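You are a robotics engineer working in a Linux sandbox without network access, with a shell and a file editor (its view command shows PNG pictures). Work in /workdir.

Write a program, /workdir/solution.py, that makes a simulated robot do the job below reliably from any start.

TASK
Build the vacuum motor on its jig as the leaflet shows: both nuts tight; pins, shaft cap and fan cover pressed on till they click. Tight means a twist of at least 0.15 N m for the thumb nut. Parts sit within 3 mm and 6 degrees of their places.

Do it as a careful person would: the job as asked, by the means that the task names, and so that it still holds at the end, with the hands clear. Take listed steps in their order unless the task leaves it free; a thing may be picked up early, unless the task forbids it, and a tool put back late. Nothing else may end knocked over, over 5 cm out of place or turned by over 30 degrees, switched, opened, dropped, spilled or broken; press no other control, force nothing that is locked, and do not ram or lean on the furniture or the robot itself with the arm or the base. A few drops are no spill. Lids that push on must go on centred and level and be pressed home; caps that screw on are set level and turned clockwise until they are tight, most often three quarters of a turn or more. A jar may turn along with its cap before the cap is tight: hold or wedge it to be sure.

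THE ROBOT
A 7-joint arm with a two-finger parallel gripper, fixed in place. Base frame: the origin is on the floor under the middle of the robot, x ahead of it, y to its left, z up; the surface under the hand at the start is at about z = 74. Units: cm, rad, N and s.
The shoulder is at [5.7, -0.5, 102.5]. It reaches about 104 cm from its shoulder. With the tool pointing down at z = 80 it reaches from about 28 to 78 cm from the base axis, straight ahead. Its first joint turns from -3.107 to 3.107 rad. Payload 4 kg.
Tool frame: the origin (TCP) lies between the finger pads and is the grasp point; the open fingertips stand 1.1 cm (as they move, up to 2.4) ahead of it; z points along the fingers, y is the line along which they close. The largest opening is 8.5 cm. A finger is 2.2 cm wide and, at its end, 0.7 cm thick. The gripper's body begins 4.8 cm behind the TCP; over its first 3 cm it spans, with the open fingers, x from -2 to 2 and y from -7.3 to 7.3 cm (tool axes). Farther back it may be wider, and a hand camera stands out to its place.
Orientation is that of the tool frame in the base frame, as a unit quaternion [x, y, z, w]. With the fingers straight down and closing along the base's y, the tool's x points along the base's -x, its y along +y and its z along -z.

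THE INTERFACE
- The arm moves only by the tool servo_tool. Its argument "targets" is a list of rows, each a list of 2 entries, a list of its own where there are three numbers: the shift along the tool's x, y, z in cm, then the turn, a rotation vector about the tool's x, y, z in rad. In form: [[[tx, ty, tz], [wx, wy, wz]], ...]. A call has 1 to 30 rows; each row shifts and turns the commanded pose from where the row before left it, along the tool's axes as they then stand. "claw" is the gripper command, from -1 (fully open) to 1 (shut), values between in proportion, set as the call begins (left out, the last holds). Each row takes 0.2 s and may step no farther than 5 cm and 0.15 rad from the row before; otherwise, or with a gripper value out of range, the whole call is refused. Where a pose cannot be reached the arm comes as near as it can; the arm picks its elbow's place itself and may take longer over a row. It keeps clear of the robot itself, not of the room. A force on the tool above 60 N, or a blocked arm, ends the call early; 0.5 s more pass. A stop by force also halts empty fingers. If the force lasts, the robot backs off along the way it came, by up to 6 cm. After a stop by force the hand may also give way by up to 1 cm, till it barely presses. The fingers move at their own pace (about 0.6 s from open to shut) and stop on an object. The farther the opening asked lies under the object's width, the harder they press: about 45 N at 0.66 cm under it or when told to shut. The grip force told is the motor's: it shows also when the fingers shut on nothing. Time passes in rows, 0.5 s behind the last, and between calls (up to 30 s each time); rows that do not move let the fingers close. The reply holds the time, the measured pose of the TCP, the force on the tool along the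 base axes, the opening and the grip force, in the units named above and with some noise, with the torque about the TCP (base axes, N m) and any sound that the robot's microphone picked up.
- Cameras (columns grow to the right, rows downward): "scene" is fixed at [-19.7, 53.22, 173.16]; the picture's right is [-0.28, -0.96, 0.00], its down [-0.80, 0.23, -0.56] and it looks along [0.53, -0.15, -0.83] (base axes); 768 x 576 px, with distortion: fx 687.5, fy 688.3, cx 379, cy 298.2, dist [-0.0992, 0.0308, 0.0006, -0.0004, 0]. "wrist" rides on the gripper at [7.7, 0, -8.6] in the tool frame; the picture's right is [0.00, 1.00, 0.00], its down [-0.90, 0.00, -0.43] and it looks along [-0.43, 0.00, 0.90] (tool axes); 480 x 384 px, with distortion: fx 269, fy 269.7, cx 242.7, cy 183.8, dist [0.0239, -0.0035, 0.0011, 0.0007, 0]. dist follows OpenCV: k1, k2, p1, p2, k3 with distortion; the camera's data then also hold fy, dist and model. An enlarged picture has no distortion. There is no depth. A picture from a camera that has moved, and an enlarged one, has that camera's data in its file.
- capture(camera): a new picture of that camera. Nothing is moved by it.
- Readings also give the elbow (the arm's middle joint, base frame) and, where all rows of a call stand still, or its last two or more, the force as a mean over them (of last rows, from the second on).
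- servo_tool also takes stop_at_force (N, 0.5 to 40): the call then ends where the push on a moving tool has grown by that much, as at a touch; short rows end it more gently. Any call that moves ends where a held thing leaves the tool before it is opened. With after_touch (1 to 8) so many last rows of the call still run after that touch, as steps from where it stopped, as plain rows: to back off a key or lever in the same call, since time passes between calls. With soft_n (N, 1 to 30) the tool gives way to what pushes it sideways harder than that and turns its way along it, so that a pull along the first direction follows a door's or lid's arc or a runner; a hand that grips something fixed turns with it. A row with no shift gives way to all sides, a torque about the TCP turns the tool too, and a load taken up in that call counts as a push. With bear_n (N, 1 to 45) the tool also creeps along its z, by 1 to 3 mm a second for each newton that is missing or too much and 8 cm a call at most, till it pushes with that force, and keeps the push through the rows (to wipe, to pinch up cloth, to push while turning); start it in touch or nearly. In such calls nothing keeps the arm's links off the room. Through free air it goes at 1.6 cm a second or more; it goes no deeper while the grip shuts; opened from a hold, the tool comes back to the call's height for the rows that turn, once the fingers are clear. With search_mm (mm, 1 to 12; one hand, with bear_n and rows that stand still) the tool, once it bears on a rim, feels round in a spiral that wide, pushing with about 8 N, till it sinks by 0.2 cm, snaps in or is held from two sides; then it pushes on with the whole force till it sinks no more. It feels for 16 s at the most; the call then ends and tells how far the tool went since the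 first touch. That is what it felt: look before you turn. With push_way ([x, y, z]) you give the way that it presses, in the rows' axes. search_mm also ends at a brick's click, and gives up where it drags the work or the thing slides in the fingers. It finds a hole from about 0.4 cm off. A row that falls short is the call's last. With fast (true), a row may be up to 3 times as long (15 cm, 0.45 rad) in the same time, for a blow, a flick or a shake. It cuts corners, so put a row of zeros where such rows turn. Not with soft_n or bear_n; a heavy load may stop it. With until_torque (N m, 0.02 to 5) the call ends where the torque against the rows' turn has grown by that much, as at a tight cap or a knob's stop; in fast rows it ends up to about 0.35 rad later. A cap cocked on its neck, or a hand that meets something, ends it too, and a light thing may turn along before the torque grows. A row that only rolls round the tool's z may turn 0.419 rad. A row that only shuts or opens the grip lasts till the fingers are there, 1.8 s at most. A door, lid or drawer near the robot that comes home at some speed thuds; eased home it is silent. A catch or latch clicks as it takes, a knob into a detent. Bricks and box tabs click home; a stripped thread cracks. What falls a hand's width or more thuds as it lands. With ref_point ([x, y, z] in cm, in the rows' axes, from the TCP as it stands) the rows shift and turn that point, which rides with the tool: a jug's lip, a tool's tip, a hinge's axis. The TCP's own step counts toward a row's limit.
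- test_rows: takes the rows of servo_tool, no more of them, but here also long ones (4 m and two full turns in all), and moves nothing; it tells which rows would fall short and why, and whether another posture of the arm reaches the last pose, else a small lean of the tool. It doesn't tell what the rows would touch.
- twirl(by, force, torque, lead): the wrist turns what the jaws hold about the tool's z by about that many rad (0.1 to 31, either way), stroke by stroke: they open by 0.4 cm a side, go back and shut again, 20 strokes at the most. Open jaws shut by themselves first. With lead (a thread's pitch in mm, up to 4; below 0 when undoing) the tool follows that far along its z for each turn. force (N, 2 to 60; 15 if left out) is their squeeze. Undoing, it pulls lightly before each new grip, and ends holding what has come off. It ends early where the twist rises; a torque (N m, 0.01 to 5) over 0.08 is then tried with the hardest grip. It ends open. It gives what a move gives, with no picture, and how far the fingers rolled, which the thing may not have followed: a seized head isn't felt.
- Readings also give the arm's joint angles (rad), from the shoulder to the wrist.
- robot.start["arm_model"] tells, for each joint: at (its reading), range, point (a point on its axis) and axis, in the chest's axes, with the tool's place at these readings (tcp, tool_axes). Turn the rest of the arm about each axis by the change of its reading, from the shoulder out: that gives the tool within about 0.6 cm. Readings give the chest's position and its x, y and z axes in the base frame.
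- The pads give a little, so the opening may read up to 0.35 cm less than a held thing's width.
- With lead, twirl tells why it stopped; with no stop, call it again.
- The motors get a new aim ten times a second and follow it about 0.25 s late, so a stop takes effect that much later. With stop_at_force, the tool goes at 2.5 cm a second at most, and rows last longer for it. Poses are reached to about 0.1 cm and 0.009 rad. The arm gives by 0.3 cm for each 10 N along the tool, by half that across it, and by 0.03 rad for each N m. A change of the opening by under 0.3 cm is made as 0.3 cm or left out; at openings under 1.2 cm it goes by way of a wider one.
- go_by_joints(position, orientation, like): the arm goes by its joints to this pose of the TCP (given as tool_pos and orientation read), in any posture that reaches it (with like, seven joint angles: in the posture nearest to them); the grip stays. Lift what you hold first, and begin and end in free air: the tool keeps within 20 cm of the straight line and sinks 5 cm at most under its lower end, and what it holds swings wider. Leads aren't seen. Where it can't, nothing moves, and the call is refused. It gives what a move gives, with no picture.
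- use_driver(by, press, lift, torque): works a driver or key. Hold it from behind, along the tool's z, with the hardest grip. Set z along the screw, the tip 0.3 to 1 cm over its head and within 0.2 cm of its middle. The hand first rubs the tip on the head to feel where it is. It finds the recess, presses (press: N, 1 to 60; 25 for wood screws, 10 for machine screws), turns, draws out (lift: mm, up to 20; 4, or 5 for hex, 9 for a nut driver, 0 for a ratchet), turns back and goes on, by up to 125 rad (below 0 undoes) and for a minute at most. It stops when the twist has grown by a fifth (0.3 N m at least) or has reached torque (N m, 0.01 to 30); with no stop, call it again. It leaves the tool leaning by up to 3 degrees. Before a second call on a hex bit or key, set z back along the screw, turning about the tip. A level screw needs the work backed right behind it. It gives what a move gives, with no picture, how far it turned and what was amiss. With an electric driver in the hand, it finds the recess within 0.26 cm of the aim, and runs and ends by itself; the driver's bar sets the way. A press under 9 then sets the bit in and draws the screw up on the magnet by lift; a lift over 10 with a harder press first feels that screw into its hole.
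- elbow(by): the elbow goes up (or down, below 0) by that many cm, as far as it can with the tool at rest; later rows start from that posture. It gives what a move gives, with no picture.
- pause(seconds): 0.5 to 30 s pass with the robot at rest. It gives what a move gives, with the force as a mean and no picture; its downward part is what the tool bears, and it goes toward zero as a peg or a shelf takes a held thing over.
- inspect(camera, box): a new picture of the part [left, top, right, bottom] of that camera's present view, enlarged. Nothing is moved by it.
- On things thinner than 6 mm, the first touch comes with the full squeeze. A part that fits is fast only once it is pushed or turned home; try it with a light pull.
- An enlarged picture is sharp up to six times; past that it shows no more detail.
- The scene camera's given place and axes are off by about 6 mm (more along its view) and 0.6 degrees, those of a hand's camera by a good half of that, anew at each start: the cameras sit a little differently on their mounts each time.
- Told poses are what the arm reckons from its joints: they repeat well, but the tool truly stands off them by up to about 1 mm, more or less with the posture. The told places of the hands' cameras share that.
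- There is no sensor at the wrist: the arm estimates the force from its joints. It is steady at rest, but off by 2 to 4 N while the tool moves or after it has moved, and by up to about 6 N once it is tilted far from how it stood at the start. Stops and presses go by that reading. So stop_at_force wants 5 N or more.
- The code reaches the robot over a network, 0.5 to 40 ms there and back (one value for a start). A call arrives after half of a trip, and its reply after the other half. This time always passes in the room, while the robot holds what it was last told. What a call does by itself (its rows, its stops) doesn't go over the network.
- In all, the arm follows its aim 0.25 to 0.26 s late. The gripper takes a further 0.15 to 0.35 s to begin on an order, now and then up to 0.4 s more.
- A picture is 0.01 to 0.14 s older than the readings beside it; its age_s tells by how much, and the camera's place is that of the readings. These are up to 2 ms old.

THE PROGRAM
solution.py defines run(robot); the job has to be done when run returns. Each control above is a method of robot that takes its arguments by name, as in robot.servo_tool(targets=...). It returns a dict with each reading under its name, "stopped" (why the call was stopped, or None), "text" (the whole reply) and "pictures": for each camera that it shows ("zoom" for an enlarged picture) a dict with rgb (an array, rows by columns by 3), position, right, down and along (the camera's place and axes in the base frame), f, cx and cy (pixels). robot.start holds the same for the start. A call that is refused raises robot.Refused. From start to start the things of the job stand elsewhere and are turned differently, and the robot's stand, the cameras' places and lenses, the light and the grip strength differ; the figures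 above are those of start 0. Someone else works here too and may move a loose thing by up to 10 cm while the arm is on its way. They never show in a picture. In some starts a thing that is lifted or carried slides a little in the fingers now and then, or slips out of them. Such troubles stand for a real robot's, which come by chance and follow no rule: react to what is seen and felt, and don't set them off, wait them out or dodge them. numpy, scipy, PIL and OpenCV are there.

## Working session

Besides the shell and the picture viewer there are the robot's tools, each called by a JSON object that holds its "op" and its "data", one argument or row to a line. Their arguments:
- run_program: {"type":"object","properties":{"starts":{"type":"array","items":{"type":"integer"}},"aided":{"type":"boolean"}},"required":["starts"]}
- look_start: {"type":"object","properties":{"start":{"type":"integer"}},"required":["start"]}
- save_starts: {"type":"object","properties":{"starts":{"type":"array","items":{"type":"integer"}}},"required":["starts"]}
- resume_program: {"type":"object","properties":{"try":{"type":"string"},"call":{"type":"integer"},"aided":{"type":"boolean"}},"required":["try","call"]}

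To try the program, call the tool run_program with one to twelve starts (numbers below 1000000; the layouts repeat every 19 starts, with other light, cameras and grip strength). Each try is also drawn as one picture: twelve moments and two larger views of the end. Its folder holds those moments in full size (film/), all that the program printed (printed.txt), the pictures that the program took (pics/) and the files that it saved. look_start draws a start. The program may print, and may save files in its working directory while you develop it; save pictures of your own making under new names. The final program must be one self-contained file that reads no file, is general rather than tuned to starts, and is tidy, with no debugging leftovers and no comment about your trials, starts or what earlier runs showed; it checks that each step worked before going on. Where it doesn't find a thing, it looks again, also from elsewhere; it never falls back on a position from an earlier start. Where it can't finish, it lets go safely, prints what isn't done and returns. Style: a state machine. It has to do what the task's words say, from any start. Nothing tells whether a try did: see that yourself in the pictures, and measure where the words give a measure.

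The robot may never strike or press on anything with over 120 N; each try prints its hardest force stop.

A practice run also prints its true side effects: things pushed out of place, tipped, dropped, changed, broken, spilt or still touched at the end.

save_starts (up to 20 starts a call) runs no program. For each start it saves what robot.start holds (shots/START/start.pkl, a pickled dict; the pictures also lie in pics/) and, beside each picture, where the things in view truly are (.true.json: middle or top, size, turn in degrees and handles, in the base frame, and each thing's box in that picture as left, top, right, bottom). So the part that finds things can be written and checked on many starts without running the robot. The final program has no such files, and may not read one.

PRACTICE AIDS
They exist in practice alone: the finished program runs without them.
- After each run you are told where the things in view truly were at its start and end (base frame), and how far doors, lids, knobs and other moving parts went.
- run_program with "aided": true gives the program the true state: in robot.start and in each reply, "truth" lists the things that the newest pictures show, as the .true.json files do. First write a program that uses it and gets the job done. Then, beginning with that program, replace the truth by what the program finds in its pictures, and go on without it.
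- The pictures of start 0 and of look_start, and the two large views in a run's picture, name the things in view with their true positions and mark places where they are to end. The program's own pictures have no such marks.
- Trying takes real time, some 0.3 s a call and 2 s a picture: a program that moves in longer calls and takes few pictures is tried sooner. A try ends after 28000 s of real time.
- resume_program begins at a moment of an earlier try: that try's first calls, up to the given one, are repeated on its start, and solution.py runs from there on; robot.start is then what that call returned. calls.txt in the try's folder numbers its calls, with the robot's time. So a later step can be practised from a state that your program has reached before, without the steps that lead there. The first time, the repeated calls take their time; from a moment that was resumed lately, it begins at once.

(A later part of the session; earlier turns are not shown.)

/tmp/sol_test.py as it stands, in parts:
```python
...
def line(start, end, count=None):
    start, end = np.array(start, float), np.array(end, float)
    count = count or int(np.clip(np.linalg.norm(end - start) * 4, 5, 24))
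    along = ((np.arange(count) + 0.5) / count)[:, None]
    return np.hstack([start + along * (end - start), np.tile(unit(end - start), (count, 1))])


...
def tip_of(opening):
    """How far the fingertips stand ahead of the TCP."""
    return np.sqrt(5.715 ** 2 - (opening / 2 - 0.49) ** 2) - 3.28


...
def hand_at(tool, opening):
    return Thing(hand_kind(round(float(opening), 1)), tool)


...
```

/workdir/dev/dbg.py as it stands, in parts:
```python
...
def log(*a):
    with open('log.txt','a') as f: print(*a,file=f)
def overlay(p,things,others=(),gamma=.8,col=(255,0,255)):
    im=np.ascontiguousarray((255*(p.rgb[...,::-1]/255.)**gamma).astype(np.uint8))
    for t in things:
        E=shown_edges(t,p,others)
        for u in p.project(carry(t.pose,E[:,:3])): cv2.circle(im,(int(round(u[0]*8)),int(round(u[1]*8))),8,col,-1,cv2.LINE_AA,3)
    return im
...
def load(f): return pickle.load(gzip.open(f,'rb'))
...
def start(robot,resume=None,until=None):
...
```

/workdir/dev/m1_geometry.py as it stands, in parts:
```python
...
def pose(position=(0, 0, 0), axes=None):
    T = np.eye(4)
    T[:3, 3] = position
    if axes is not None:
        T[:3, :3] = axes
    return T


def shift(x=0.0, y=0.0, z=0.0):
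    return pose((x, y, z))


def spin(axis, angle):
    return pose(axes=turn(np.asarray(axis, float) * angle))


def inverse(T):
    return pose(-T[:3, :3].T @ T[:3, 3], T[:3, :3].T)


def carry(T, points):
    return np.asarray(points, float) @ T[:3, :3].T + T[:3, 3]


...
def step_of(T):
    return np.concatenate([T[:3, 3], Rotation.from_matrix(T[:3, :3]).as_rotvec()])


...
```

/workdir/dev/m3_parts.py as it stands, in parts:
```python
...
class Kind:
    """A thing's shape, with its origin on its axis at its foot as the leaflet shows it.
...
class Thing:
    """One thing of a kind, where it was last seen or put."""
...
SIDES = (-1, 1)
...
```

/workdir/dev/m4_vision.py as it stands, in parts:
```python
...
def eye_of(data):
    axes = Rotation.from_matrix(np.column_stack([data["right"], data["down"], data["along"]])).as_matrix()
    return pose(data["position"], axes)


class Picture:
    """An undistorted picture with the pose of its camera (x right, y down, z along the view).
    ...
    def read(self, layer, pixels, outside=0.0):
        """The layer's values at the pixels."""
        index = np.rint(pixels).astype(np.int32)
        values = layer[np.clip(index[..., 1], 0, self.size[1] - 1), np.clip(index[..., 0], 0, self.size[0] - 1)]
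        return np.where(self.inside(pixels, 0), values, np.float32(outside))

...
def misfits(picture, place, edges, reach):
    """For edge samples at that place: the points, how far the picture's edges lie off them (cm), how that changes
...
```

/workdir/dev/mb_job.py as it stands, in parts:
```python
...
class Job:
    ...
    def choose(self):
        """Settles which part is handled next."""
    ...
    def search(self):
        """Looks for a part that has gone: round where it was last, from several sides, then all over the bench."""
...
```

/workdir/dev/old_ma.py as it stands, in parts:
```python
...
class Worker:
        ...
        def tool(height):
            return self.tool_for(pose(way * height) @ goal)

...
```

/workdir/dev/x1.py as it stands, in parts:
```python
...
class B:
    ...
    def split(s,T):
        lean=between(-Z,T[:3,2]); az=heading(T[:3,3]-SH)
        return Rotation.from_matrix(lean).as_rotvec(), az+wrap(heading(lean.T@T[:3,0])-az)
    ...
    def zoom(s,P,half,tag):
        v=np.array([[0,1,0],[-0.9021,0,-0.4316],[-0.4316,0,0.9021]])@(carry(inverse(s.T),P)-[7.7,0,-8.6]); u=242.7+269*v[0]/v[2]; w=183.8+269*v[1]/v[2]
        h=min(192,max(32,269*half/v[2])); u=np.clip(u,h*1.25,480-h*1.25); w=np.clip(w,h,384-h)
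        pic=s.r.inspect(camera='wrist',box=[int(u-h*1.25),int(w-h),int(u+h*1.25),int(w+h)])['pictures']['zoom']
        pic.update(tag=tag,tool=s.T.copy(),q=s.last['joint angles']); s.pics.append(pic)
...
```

```bash
cd /workdir; sed -n '/STATE grasp #8[23][0-9] .fan cover/,/STATE press/p' runs/034_start24/log.txt | cut -c1-170 | grep -E "FIT|INSERTED|SAY|CHECK|stop_at_force': 10|bear" | grep -v TEXT | head -40; cat dev/fake.py | head -50; cat dev/sv.py; ls dev/benches
```

```text
FIT f0832_394 take fan cover step [-0.173  0.092 -0.003 -0.    -0.    -0.   ] borne 0.54 [ 54.836 -15.279  73.947] yaw -0.0 tilt 0.0
FIT f0836_395 look_in_hand fan cover step [ 0.138  0.019  0.092 -0.    -0.031 -0.002] borne 0.62 [ 54.812 -15.296  73.857] yaw 0.1 tilt 1.8
FIT f0836_396 look_in_hand fan cover step [ 0.004  0.002 -0.    -0.    -0.001  0.   ] borne 0.50 [ 54.832 -15.282  73.947] yaw -0.0 tilt 0.1
FIT f0836_397 look_in_hand fan cover step [ 0.152  0.022 -0.001 -0.001 -0.028  0.001] borne 0.63 [ 54.809 -15.302  73.856] yaw 0.0 tilt 1.6
FIT f0839_398 look_in_hand fan cover step [0.003 0.002 0.001 0.    0.001 0.001] borne 0.71 [52.55  32.13  91.947] yaw 43.9 tilt 0.3
FIT f0839_399 look_in_hand fan cover step [ 0.003  0.001  0.    -0.     0.     0.   ] borne 0.70 [52.549 32.13  91.948] yaw 44.0 tilt 0.3
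FIT f0839_400 look_in_hand fan cover step [ 0.018 -0.001  0.    -0.    -0.003  0.   ] borne 0.54 [52.544 32.127 91.937] yaw 44.0 tilt 0.1
FIT f0840_401 sight work step [-0.03  -0.011  0.001  0.    -0.     0.   ] borne 0.12 [-0.03  -0.012  0.001] yaw 0.0 tilt 0.0
#843 servo 17 {'stop_at_force': 10} t 1892.2 [52.35, 31.9, 92.47] F [1.1, -0.4, -1.0] o 4.44 q   
INSERTED h 0.37 aside 0.13 tilt 0.004
FIT f0849_402 sight work step [-0.007  0.032  0.016 -0.    -0.     0.001] borne 0.65 [ 0.036 -0.037  0.016] yaw 0.1 tilt 0.0
FIT f0849_403 examine fan cover step [ 0.268 -0.01   0.229 -0.006  0.003  0.   ] borne 0.60 [52.706 32.075 85.599] yaw 44.2 tilt 0.3
FIT f0849_404 examine fan cover step [ 0.185  0.022 -0.572  0.003  0.007  0.   ] borne 0.57 [52.613 32.132 85.718] yaw 44.2 tilt 0.5
FIT f0849_405 examine fan cover step [ 0.066 -0.009 -1.259  0.024  0.016  0.   ] borne 0.39 [52.47  32.155 85.951] yaw 44.2 tilt 1.7
FIT f0849_406 examine fan cover step [-0.013  0.079 -0.441 -0.011 -0.01  -0.   ] borne 0.09 [52.463 32.147 87.688] yaw 44.2 tilt 0.8
FIT f0849_407 examine fan cover step [ 0.126  0.035 -0.014 -0.003  0.03  -0.   ] borne 0.04 [52.491 32.122 89.036] yaw 44.2 tilt 1.7
FIT f0849_408 examine fan cover step [ 0.156  0.078 -0.271 -0.011  0.039  0.   ] borne 0.04 [52.496 32.142 89.701] yaw 44.2 tilt 2.3
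SAY fan cover: the fan cover sits askew
FIT f0852_409 locate fan cover step [ 0.036 -0.01  -0.006  0.    -0.     0.004] borne 0.64 [52.742 32.065 85.577] yaw 44.4 tilt 0.3
FIT f0855_410 take fan cover step [-0.011 -0.007  0.002 -0.     0.    -0.   ] borne 0.48 [52.731 32.058 85.579] yaw 44.4 tilt 0.3
FIT f0859_411 look_in_hand fan cover step [ 0.048  0.011 -0.047  0.006 -0.037 -0.001] borne 0.59 [52.587 32.06  85.632] yaw 44.4 tilt 2.3
FIT f0859_412 look_in_hand fan cover step [ 0.005  0.001 -0.    -0.    -0.    -0.   ] borne 0.50 [52.732 32.075 85.579] yaw 44.4 tilt 0.3
FIT f0859_413 look_in_hand fan cover step [-0.02   0.013 -0.003 -0.001  0.011  0.001] borne 0.49 [52.774 32.069 85.593] yaw 44.4 tilt 0.5
FIT f0862_414 look_in_hand fan cover step [-0.025  0.001 -0.008  0.002 -0.012 -0.   ] borne 0.68 [52.403 32.065 91.978] yaw 58.8 tilt 0.6
FIT f0862_415 look_in_hand fan cover step [-0.019  0.    -0.     0.    -0.002 -0.   ] borne 0.62 [52.458 32.085 91.97 ] yaw 58.8 tilt 0.1
FIT f0862_416 look_in_hand fan cover step [-0.028 -0.004 -0.003  0.    -0.004 -0.   ] borne 0.50 [52.444 32.083 91.99 ] yaw 58.8 tilt 0.2
FIT f0863_417 sight work step [-0.011 -0.054 -0.002 -0.    -0.    -0.001] borne 0.35 [-0.05   0.011 -0.002] yaw -0.1 tilt 0.0
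#866 servo 17 {'stop_at_force': 10} t 1922.6 [52.54, 32.09, 92.38] F [-0.3, 0.6, 0.0] o 4.31 q   
INSERTED h 0.37 aside 0.06 tilt 0.004
FIT f0872_418 sight work step [-0.019 -0.008  0.006 -0.    -0.    -0.   ] borne 0.73 [-0.023 -0.002  0.006] yaw -0.0 tilt 0.0
FIT f0872_419 examine fan cover step [-0.016 -0.035  0.148 -0.001 -0.016 -0.   ] borne 0.55 [52.455 32.057 85.508] yaw 59.2 tilt 0.9
FIT f0872_420 examine fan cover step [-0.022 -0.037 -0.755 -0.002 -0.014 -0.   ] borne 0.55 [52.445 32.049 85.525] yaw 59.2 tilt 0.8
FIT f0872_421 examine fan cover step [-0.061  0.167 -1.075  0.033  0.032  0.   ] borne 0.30 [52.28  32.347 86.128] yaw 59.1 tilt 2.7
FIT f0872_422 examine fan cover step [ 0.056  0.162 -0.485 -0.033 -0.01  -0.   ] borne 0.07 [52.513 32.161 87.637] yaw 59.1 tilt 1.9
FIT f0872_423 examine fan cover step [ 0.156  0.132 -0.23  -0.026  0.03   0.   ] borne 0.06 [52.501 32.147 88.812] yaw 59.2 tilt 2.2
FIT f0872_424 examine fan cover step [ 0.204  0.141 -0.248 -0.014  0.02   0.   ] borne 0.05 [52.579 32.188 89.713] yaw 59.2 tilt 1.3
CHECK fan cover h 0.16 aside 0.05 tilt 0.014 press
from dbg import *
class FakeRobot:
    Refused=RuntimeError
    def __init__(s,n=0): s.start=pickle.load(open(f'/workdir/shots/{n}/start.pkl','rb'))
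import sys; sys.path.insert(0,'/workdir/dev')
from util import *
from m4_vision import *
def load(s):
    f=glob.glob(f'/workdir/runs/00[67]_start{s}/pics.pkl')[0]
    return pickle.load(open(f,'rb'))
def truth(s):
    return json.load(open(f'/workdir/shots/{s}/pics/000_scene.true.json'))['things']
if __name__=='__main__':
    for s in map(int,sys.argv[1:]):
        pics,start,sc=load(s)
        xs=np.arange(-10,120,.15); ys=np.arange(95,-45,-.15)
        P=np.stack(np.broadcast_arrays(xs[None],ys[:,None],74.5),-1)
        best=np.zeros(P.shape[:2]); im=np.zeros(P.shape,np.uint8)
        for d in pics:
            p=Picture(d,eye_of(d)); u=p.project(P); ok=p.inside(u)&(((P-p.eye[:3,3])@p.eye[:3,2])>1)
            v=P-p.eye[:3,3]; w=ok*(-v[...,2]/np.linalg.norm(v,axis=-1))
            m=w>best; best[m]=w[m]; im[m]=cv2.remap(p.rgb,u.astype(np.float32),None,cv2.INTER_LINEAR)[m]
        cv2.imwrite(f'/tmp/v/m{s}.png',im[...,::-1])
        mont([d['rgb'][...,::-1] for d in pics],f'/tmp/v/p{s}.png',5,.5)
0.pkl
1.pkl
10.pkl
11.pkl
12.pkl
13.pkl
14.pkl
15.pkl
16.pkl
17.pkl
18.pkl
2.pkl
3.pkl
4.pkl
5.pkl
6.pkl
7.pkl
8.pkl
9.pkl
```

```bash
cd /workdir/dev; cat > /tmp/a2.py <<'E'
from dbg import *
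import glob,re
def finger_kind(op):
    g,t=op/2,tip_of(op)
    e=[]
    for s in SIDES:
        e+=[line((1.1,s*(g+.05),t),(1.1,s*(g+.65),t),8),line((1.1,s*(g+.7),t-.1),(1.1,s*(g+.7),t-3.5),16),line((1.1,s*(g+.2),t-.1),(1.1,s*(g+.2),t-3.5),16),line((1.1,s*(g+.25),t-3.75),(1.1,s*(g+.65),t-3.75),6)]
    return Kind('f',[Box((-1.1,1.1),(s*g,s*(g+.7)),(t-3.75,t)) for s in SIDES],e)
if __name__=='__main__':
  ims=[]
  for d in sorted(glob.glob('../runs/03[1-4]*')):
    L=open(d+'/log.txt').read().split('\n'); res=[]; op=None
    for l in L:
        m=re.search(r'\] o ([0-9.]+) ',l)
        if m: op=float(m.group(1))
        if l.startswith('FIT') and ' look_in_hand ' in l and ('end frame' in l or 'stator' in l or 'bearing' in l):
            n=l.split()[1]
            if res and res[-1][0][:5]==n[:5]: continue
            th,ps,sp,ot,ab,r=pickle.load(open(d+'/fits/%s.pkl'%n,'rb')); p=ps[0]; tool=p.hand.pose; p.hand=None
            f=Thing(finger_kind(op),tool); about=tool@shift(1.1,0,tip_of(op)); ray=carry(inverse(about),p.eye[:3,3]); about=about@spin(Y,np.arctan2(-ray[0],-ray[2]))
            T,b=V.fit(f,[p],(.2,.2,.2,0,0,0),about=about); s=step_of(inverse(about)@T@inverse(tool)@about)
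            res.append((n,op,s[:3],b))
            if len(res)==1 and len(ims)<6: ims.append(overlay(p,[Thing(f.kind,T)]))
            if len(res)>=5: break
    print(d[8:],re.search(r'SURVEY jig \[(.*?)\]',' '.join(L)).group(1).split()[2], ' | '.join('%.1f %s %.1f'%(o,np.round(s,2),b) for n,o,s,b in res))
  cv2.imwrite('/tmp/v/f.png',np.vstack([np.hstack(ims[:3]),np.hstack(ims[3:6])]))
E
./py /tmp/a2.py
```

```text
031_start0 74.066 2.1 [-0.1   0.03  0.12] 0.8
031_start5 74.139 2.1 [-0.29  0.1  -0.01] 0.8
032_start19 74.067 2.1 [-0.17 -0.02  0.06] 0.7 | 2.5 [-0.16 -0.01  0.19] 0.8 | 2.5 [-0.18 -0.01  0.16] 0.8 | 5.9 [-0.12 -0.03 -0.22] 0.4
032_start20 74.048 2.1 [-0.14  0.01  0.12] 0.7 | 2.5 [-0.18  0.01  0.41] 0.7 | 5.9 [-0.06  0.02  0.03] 0.4
032_start21 74.059 2.1 [-0.11 -0.06  0.11] 0.7 | 2.5 [-0.14 -0.05  0.31] 0.8 | 5.9 [-0.01 -0.06  0.08] 0.4 | 2.6 [-0.13 -0.05  0.34] 0.8 | 2.6 [-0.13 -0.05  0.35] 0.8
032_start22 74.08 2.1 [-0.18 -0.04  0.04] 0.7 | 2.6 [-0.22 -0.02  0.33] 0.8 | 5.9 [-0.1  -0.04  0.06] 0.4Traceback (most recent call last):
  File "/tmp/a2.py", line 25, in <module>
    print(d[8:],re.search(r'SURVEY jig \[(.*?)\]',' '.join(L)).group(1).split()[2], ' | '.join('%.1f %s %.1f'%(o,np.round(s,2),b) for n,o,s,b in res))
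                ^^^^^^^^^^^^^^^^^^^^^^^^^^^^^^^^^^^^^^^^^^^^^^^^^^^^
AttributeError: 'NoneType' object has no attribute 'group'
```

View /tmp/v/f.png

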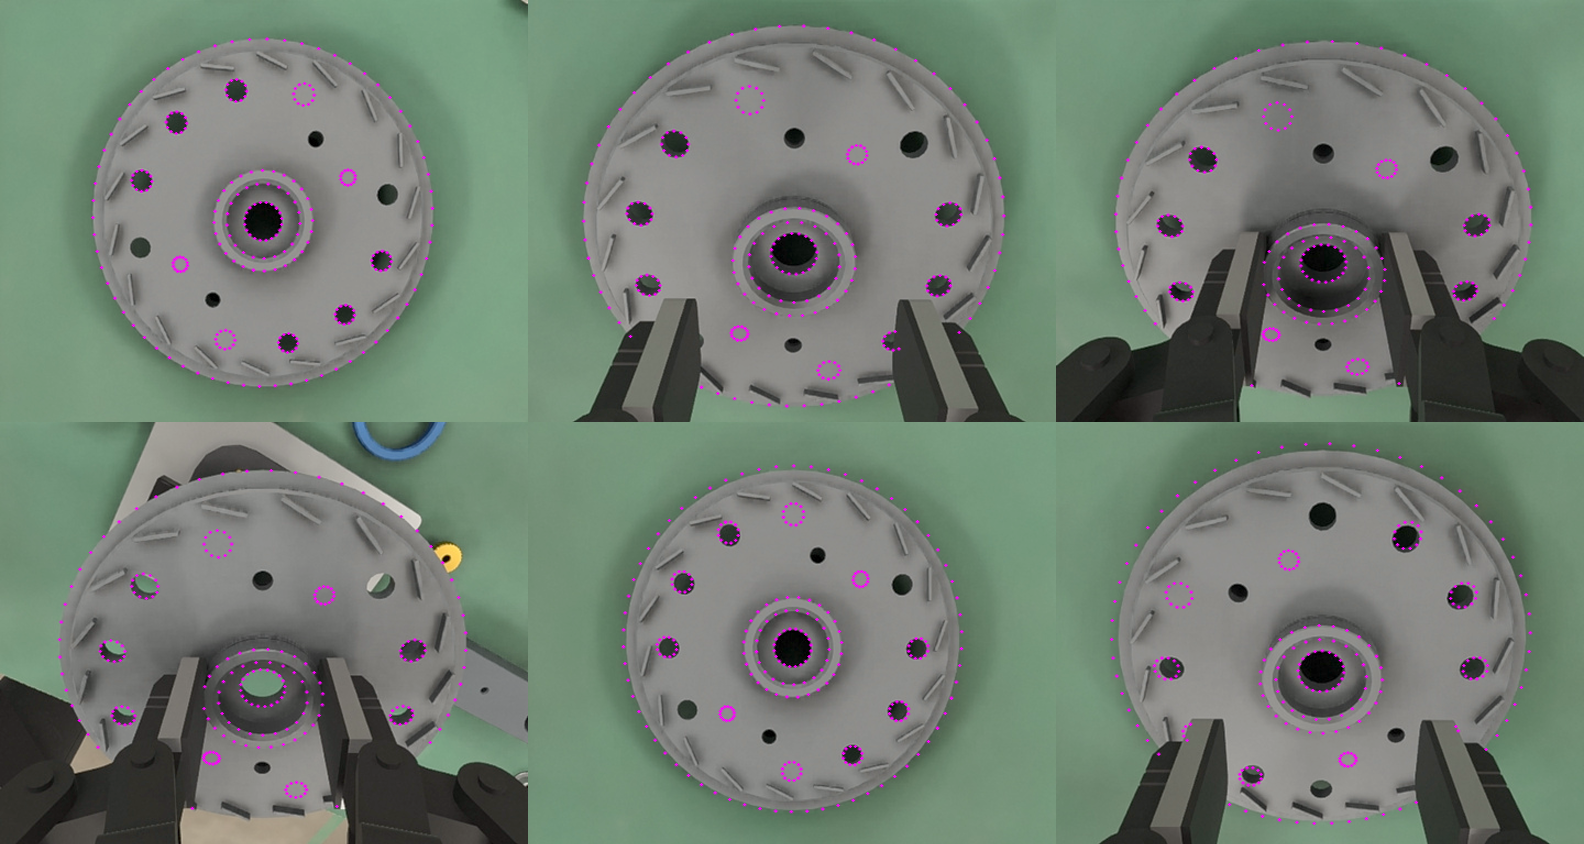

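```bash
cd /workdir/dev; sed -i "s#'../runs/03\[1-4\]\*'#'../runs/034*'#" /tmp/a2.py; ./py /tmp/a2.py; grep -h SURVEY ../runs/03[1-4]*/log.txt | cut -c1-105
```

```text
034_start23 74.081 2.1 [-0.08  0.14 -0.01] 0.8 | 2.1 [-0.07  0.14  0.03] 0.7 | 2.6 [-0.1   0.15  0.24] 0.7 | 2.6 [-0.14  0.15  0.18] 0.7 | 2.6 [-0.1   0.15  0.27] 0.7
034_start24 73.953 2.1 [-0.16 -0.03  0.21] 0.8 | 2.1 [-0.16 -0.02  0.21] 0.8 | 2.5 [-0.17 -0.02  0.33] 0.9 | 2.5 [-0.17 -0.01  0.33] 0.5 | 2.5 [-0.18 -0.01  0.33] 0.6
034_start25 74.048 2.1 [-0.07 -0.04  0.16] 0.8 | 2.1 [-0.08 -0.04  0.15] 0.7 | 2.5 [-0.1  -0.02  0.32] 0.8 | 2.5 [-0.1  -0.02  0.3 ] 0.7 | 5.9 [ 0.08 -0.05  0.13] 0.4
034_start26 74.144 
034_start40 74.037 2.1 [-0.11 -0.07  0.17] 0.8 | 2.1 [-0.12 -0.07  0.17] 0.7 | 2.6 [-0.15 -0.07  0.45] 0.7 | 2.6 [-0.15 -0.07  0.45] 0.6 | 5.9 [ 0.05 -0.06  0.14] 0.4
SURVEY jig [46.381 35.043 74.066] yaw 135.0 tilt 0.1 err [ 0.301  0.245 -0.038 -0.001  0.002 -0.005] miss
SURVEY jig [52.217 31.975 74.139] yaw 89.7 tilt 0.0 err [ 0.292  0.639  0.077 -0.003  0.002  0.008] missi
SURVEY jig [46.416 34.854 74.067] yaw 134.4 tilt 0.1 err [-0.229  0.032 -0.145 -0.002  0.002  0.003] miss
SURVEY jig [49.893 31.501 74.048] yaw 135.2 tilt 0.1 err [ 0.278 -0.178 -0.118  0.006  0.003 -0.001] miss
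SURVEY jig [56.937 24.421 74.059] yaw 134.7 tilt 0.1 err [-0.079 -0.031  0.38   0.     0.003  0.003] miss
SURVEY jig [60.376 35.014 74.08 ] yaw 135.0 tilt 0.1 err [-0.096 -0.065  0.452 -0.004 -0.004 -0.   ] miss
SURVEY jig [56.862 24.245 74.081] yaw 135.8 tilt 0.1 err [ 0.227 -0.046 -0.205 -0.012 -0.005 -0.013] miss
SURVEY jig [52.488 32.055 73.953] yaw 89.8 tilt 0.1 err [ 0.264 -0.37  -0.475  0.001 -0.003  0.001] missi
SURVEY jig [46.392 27.935 74.048] yaw 134.7 tilt 0.1 err [-0.297 -0.041 -0.09   0.     0.004  0.   ] miss
SURVEY jig [60.406 20.851 74.144] yaw 134.4 tilt 0.0 err [-0.168  0.278  0.196 -0.001 -0.     0.012] miss
SURVEY jig [56.953 24.465 74.037] yaw 134.9 tilt 0.1 err [ 0.325 -0.013 -0.43  -0.002  0.     0.006] missTraceback (most recent call last):
  File "/tmp/a2.py", line 26, in <module>
    cv2.imwrite('/tmp/v/f.png',np.vstack([np.hstack(ims[:3]),np.hstack(ims[3:6])]))
                               ~~~~~~~~~^^^^^^^^^^^^^^^^^^^^^^^^^^^^^^^^^^^^^^^^^^
    return _nx.concatenate(arrs, 0, dtype=dtype, casting=casting)
           ~~~~~~~~~~~~~~~^^^^^^^^^^^^^^^^^^^^^^^^^^^^^^^^^^^^^^^
ValueError: all the input array dimensions except for the concatenation axis must match exactly, but along dimension 1, the array at index 0 has size 1440 and the array at index 1 has size 480
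```

View /tmp/v/f.png

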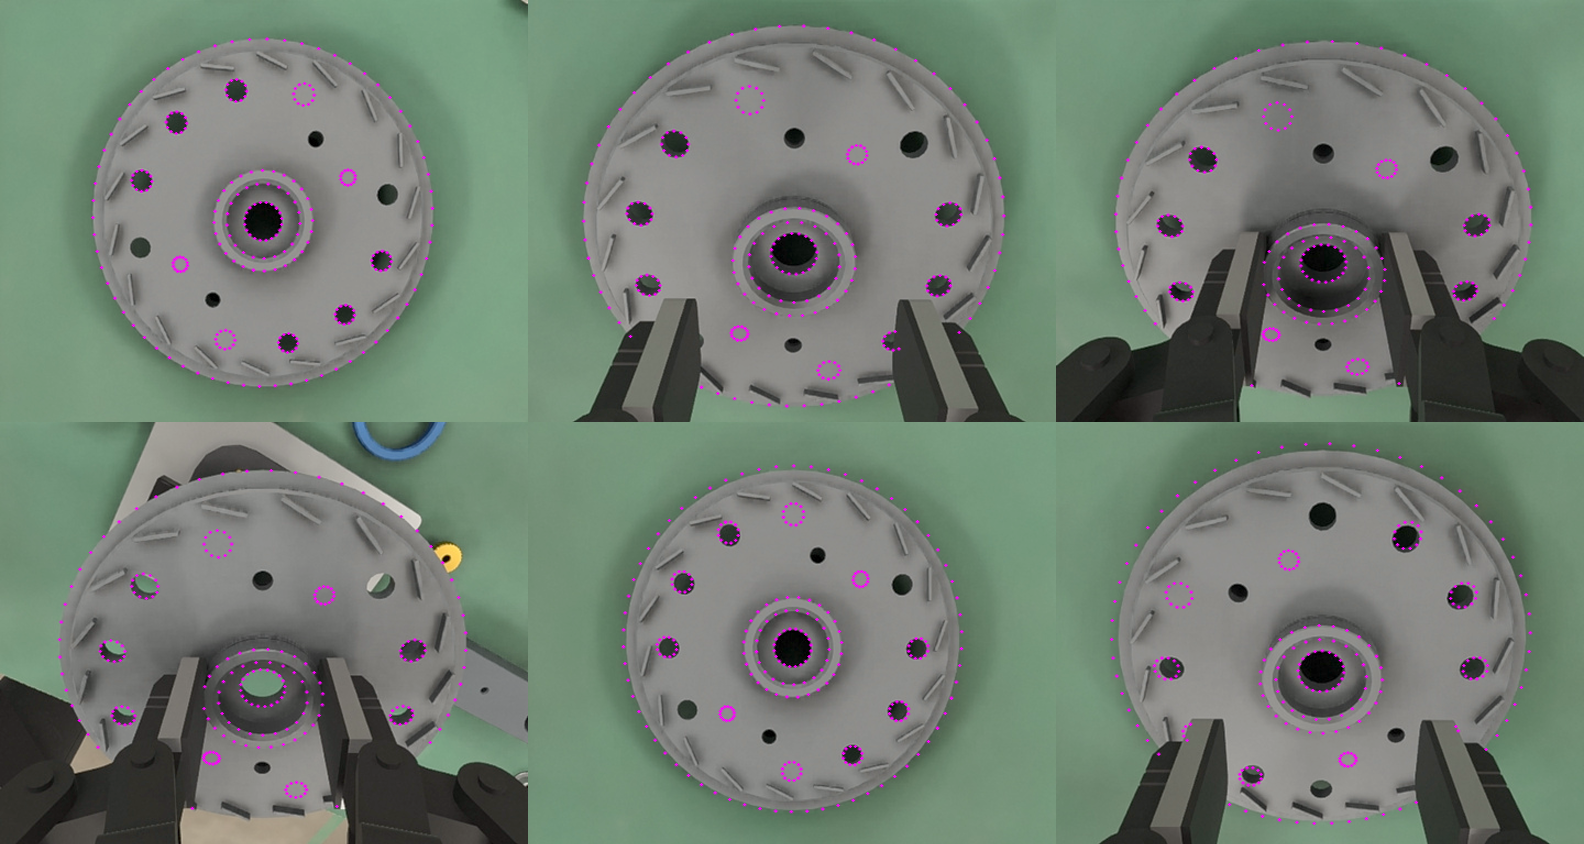

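```bash
cd /workdir; ls runs/034_start23/pics | head -50 | tr '\n' ' '; cat runs/034_start23/pics/$(ls runs/034_start23/pics | grep json | sed -n 3p); ls shots; python - <<'E'
import pickle,cv2,numpy as np
ims=[]
for n in (0,3,7):
    s=pickle.load(open(f'/workdir/shots/{n}/start.pkl','rb')); w=s['pictures']['wrist']
    if n==0: print({k:v for k,v in w.items() if k!='rgb'})
    ims.append(cv2.resize(w['rgb'][230:,60:420,::-1],None,fx=3.5,fy=3.5,interpolation=cv2.INTER_CUBIC))
cv2.imwrite('/tmp/v/f.png',np.vstack(ims[:2]))
E
```

```text
000_scene.json 000_scene.png 000_wrist.json 000_wrist.png 001_zoom.json 001_zoom.png 004_zoom.json 004_zoom.png 005_zoom.json 005_zoom.png 007_zoom.json 007_zoom.png 008_zoom.json 008_zoom.png 010_zoom.json 010_zoom.png 011_zoom.json 011_zoom.png 014_zoom.json 014_zoom.png 015_zoom.json 015_zoom.png 017_zoom.json 017_zoom.png 018_zoom.json 018_zoom.png 021_zoom.json 021_zoom.png 022_zoom.json 022_zoom.png 024_zoom.json 024_zoom.png 025_zoom.json 025_zoom.png 027_zoom.json 027_zoom.png 028_zoom.json 028_zoom.png 031_zoom.json 031_zoom.png 032_zoom.json 032_zoom.png 034_zoom.json 034_zoom.png 035_zoom.json 035_zoom.png 037_zoom.json 037_zoom.png 038_zoom.json 038_zoom.png {"position": [83.23, -41.43, 158.56], "right": [0.9159, 0.4013, 0.0], "down": [0.321, -0.7324, -0.6004], "along": [-0.241, 0.5499, -0.7997], "f": 557.2, "cx": 378.2, "cy": 298.9, "age_s": 0.038}0
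1
10
11
12
13
14
15
16
17
18
2
3
4
5
6
7
8
9
{'position': array([ 37.2 ,   8.02, 113.64]), 'right': array([2.e-04, 1.e+00, 1.e-03]), 'down': array([ 9.021e-01, -6.000e-04,  4.316e-01]), 'along': array([ 4.316e-01,  9.000e-04, -9.021e-01]), 'f': 269.0, 'cx': 242.7, 'cy': 183.8, 'fy': 269.7, 'dist': array([ 0.0239, -0.0035,  0.0011,  0.0007,  0.    ]), 'model': 'radial', 'age_s': 0.028}
```

View /tmp/v/f.png

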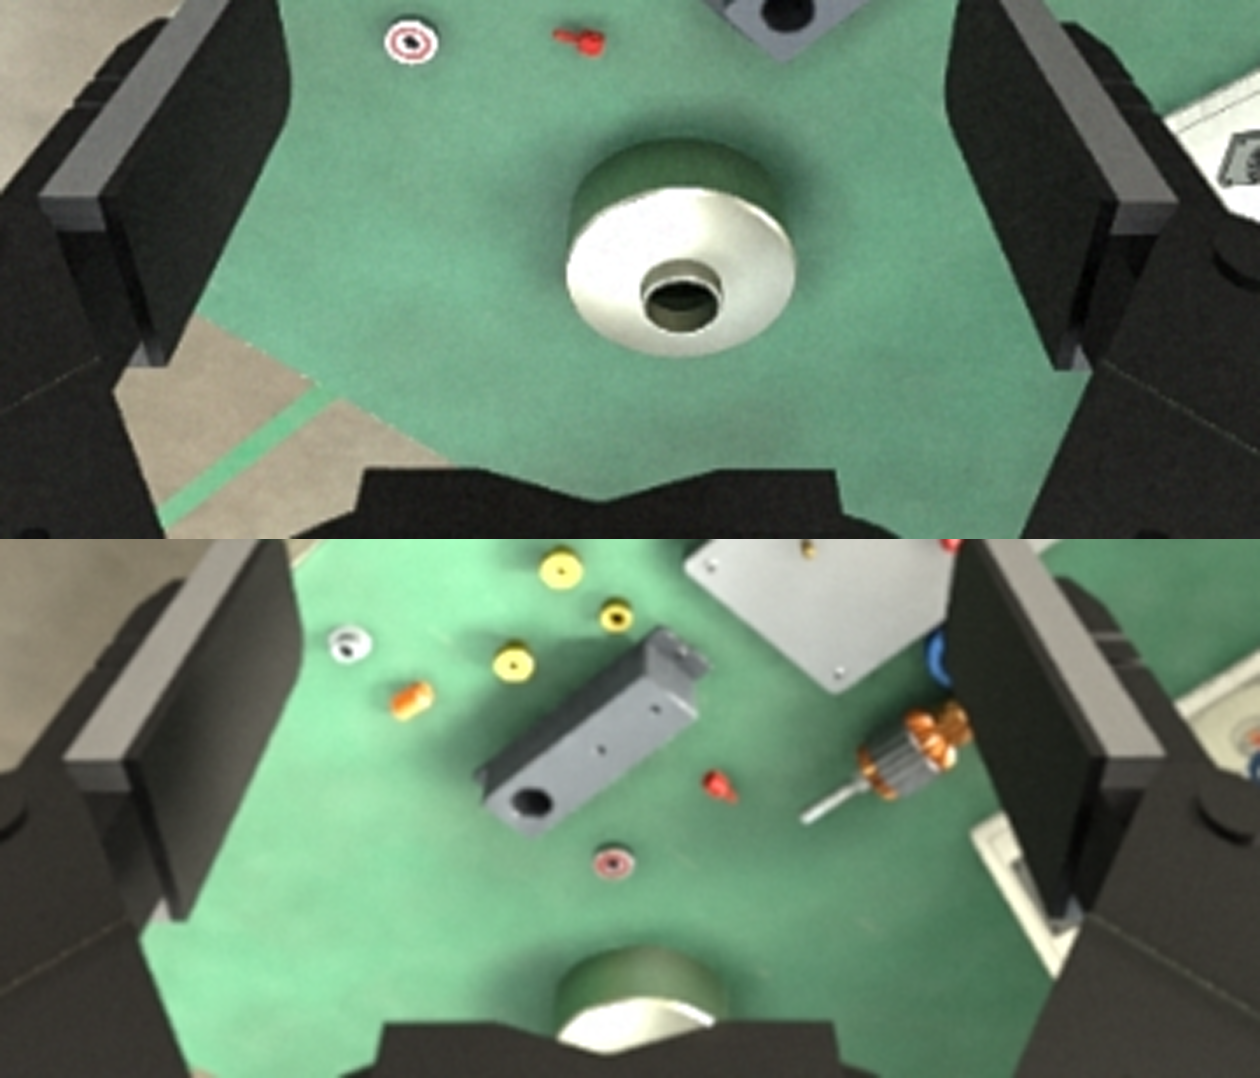

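```bash
cd /workdir/dev; cat > cal2.py <<'E'
from dbg import *
import glob,re
def pic(d,name):
    j=json.load(open(f'{d}/pics/{name}.json')); rgb=cv2.imread(f'{d}/pics/{name}.png')[...,::-1].copy()
    if 'dist' in j:
        K=np.array([[j['f'],0,j['cx']],[0,j['fy'],j['cy']],[0,0,1]]); K2=K.copy(); K2[1,1]=j['f']
        rgb=cv2.undistort(rgb,K,np.array(j['dist']),None,K2)
    j['rgb']=rgb; return Picture(j,eye_of(j))
def loadrun(d):
    f=sorted(glob.glob(d+'/states/*choose.pkl'))[0]; job,n,_=load(f)
    L=open(d+'/log.txt').read(); first=int(re.findall(r'#(\d+) [^\n]*\nFOUND',L)[0])
    names=sorted(x[len(d)+6:-5] for x in glob.glob(d+'/pics/*zoom.json')); names=[x for x in names if int(x[:3])<=first+1][-6:]
    ps=[pic(d,x) for x in names]
    for p in ps: p.hand=hand_at(p.eye@inverse(job.arm.mount),8.5)
    w=pic(d,'000_wrist'); w.eye=job.arm.mount.copy()
    return job,ps,w
RUNS=[d for d in sorted(glob.glob('/workdir/runs/03[124]*'))]
def fingers(t=1.01,g=4.26,x=1.1,back=3.75):
    e=[]
    for s in SIDES:
        e+=[line((x,s*(g+.7),t-.7),(x,s*(g+.7),t-3.5),16),line((x,s*(g+.2),t-.7),(x,s*(g+.2),t-3.5),16),
            line((-x,s*g,t-.7),(-x,s*g,t-3.3),16),line((-.5,s*g,t),(.5,s*g,t),8),line((x,s*(g+.25),t-back),(x,s*(g+.65),t-back),8)]
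    return Kind('f',[Box((0,.1),(0,.1),(0,.1))],e)
if __name__=='__main__':
    ims=[]
    for d in RUNS:
        job,ps,w=loadrun(d); w.eye=w.eye@job.arm.mount_error
        f=Thing(fingers(),np.eye(4)); ab=pose((0,0,0),w.eye[:3,:3])
        T,b=V.fit(f,[w],(.2,.2,.2,.003,.003,.02),about=ab); print(d[14:],step_of(inverse(ab)@T@ab),round(b,2))
        f.pose=T; E=f.kind.edges; pts,off,sl,cl=misfits(w,T,E,.1)
        print('    ',[round(float(np.median(off[a:b])),2) for a,b in ((0,16),(16,32),(32,48),(48,56),(56,64),(64,80),(80,96),(96,112),(112,120),(120,128))])
        if len(ims)<2:
            import look; ims.append(look.big(w,[f],4)[800:,200:1750])
    cv2.imwrite('/tmp/v/f.png',np.vstack(ims))
E
./py cal2.py
```

```text
031_start0 [ 0.04  -0.084  0.066 -0.     0.    -0.   ] 0.91
     [-0.0, 0.02, -0.03, 0.03, -0.01, 0.0, -0.02, 0.03, -0.02, 0.01]
031_start5 [ 0.091  0.143  0.002 -0.     0.    -0.001] 0.76
     [-0.0, 0.02, -0.03, 0.0, -0.03, 0.0, -0.01, 0.02, -0.02, 0.0]
032_start19 [-0.036 -0.063  0.004 -0.     0.     0.007] 0.89
     [-0.0, 0.01, -0.03, 0.02, -0.01, 0.0, -0.02, 0.03, -0.03, 0.0]
032_start20 [ 0.015 -0.028  0.147 -0.    -0.    -0.002] 0.85
     [0.0, 0.03, -0.03, 0.02, -0.01, 0.0, -0.03, 0.03, -0.02, 0.01]
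032_start21 [-0.066 -0.076  0.123 -0.     0.     0.005] 0.9
     [-0.0, 0.03, -0.03, 0.02, -0.01, 0.0, -0.03, 0.03, -0.03, 0.01]
032_start22 [-0.041  0.004  0.113 -0.    -0.     0.001] 0.89
     [0.0, 0.04, -0.03, 0.01, -0.01, -0.0, -0.04, 0.04, -0.03, 0.01]
034_start23 [ 0.147 -0.114  0.02  -0.    -0.    -0.014] 0.83
     [-0.01, 0.04, -0.03, 0.03, -0.0, 0.0, -0.04, 0.04, -0.03, 0.01]
034_start24 [-0.02  -0.028  0.166 -0.     0.     0.002] 0.88
     [0.0, 0.01, -0.03, 0.02, -0.02, -0.0, -0.01, 0.02, -0.02, 0.01]
034_start25 [-0.049 -0.116  0.096 -0.     0.     0.007] 0.89
     [-0.0, 0.02, -0.03, 0.02, -0.01, 0.0, -0.02, 0.03, -0.02, 0.01]
034_start26 [-0.126  0.008  0.078 -0.     0.     0.013] 0.89
     [-0.01, 0.03, -0.04, 0.04, -0.01, -0.0, -0.04, 0.04, -0.02, 0.0]
034_start40 [-0.059 -0.058  0.131 -0.     0.     0.002] 0.88
     [0.0, 0.04, -0.04, 0.02, -0.01, -0.0, -0.04, 0.03, -0.02, 0.01]
```

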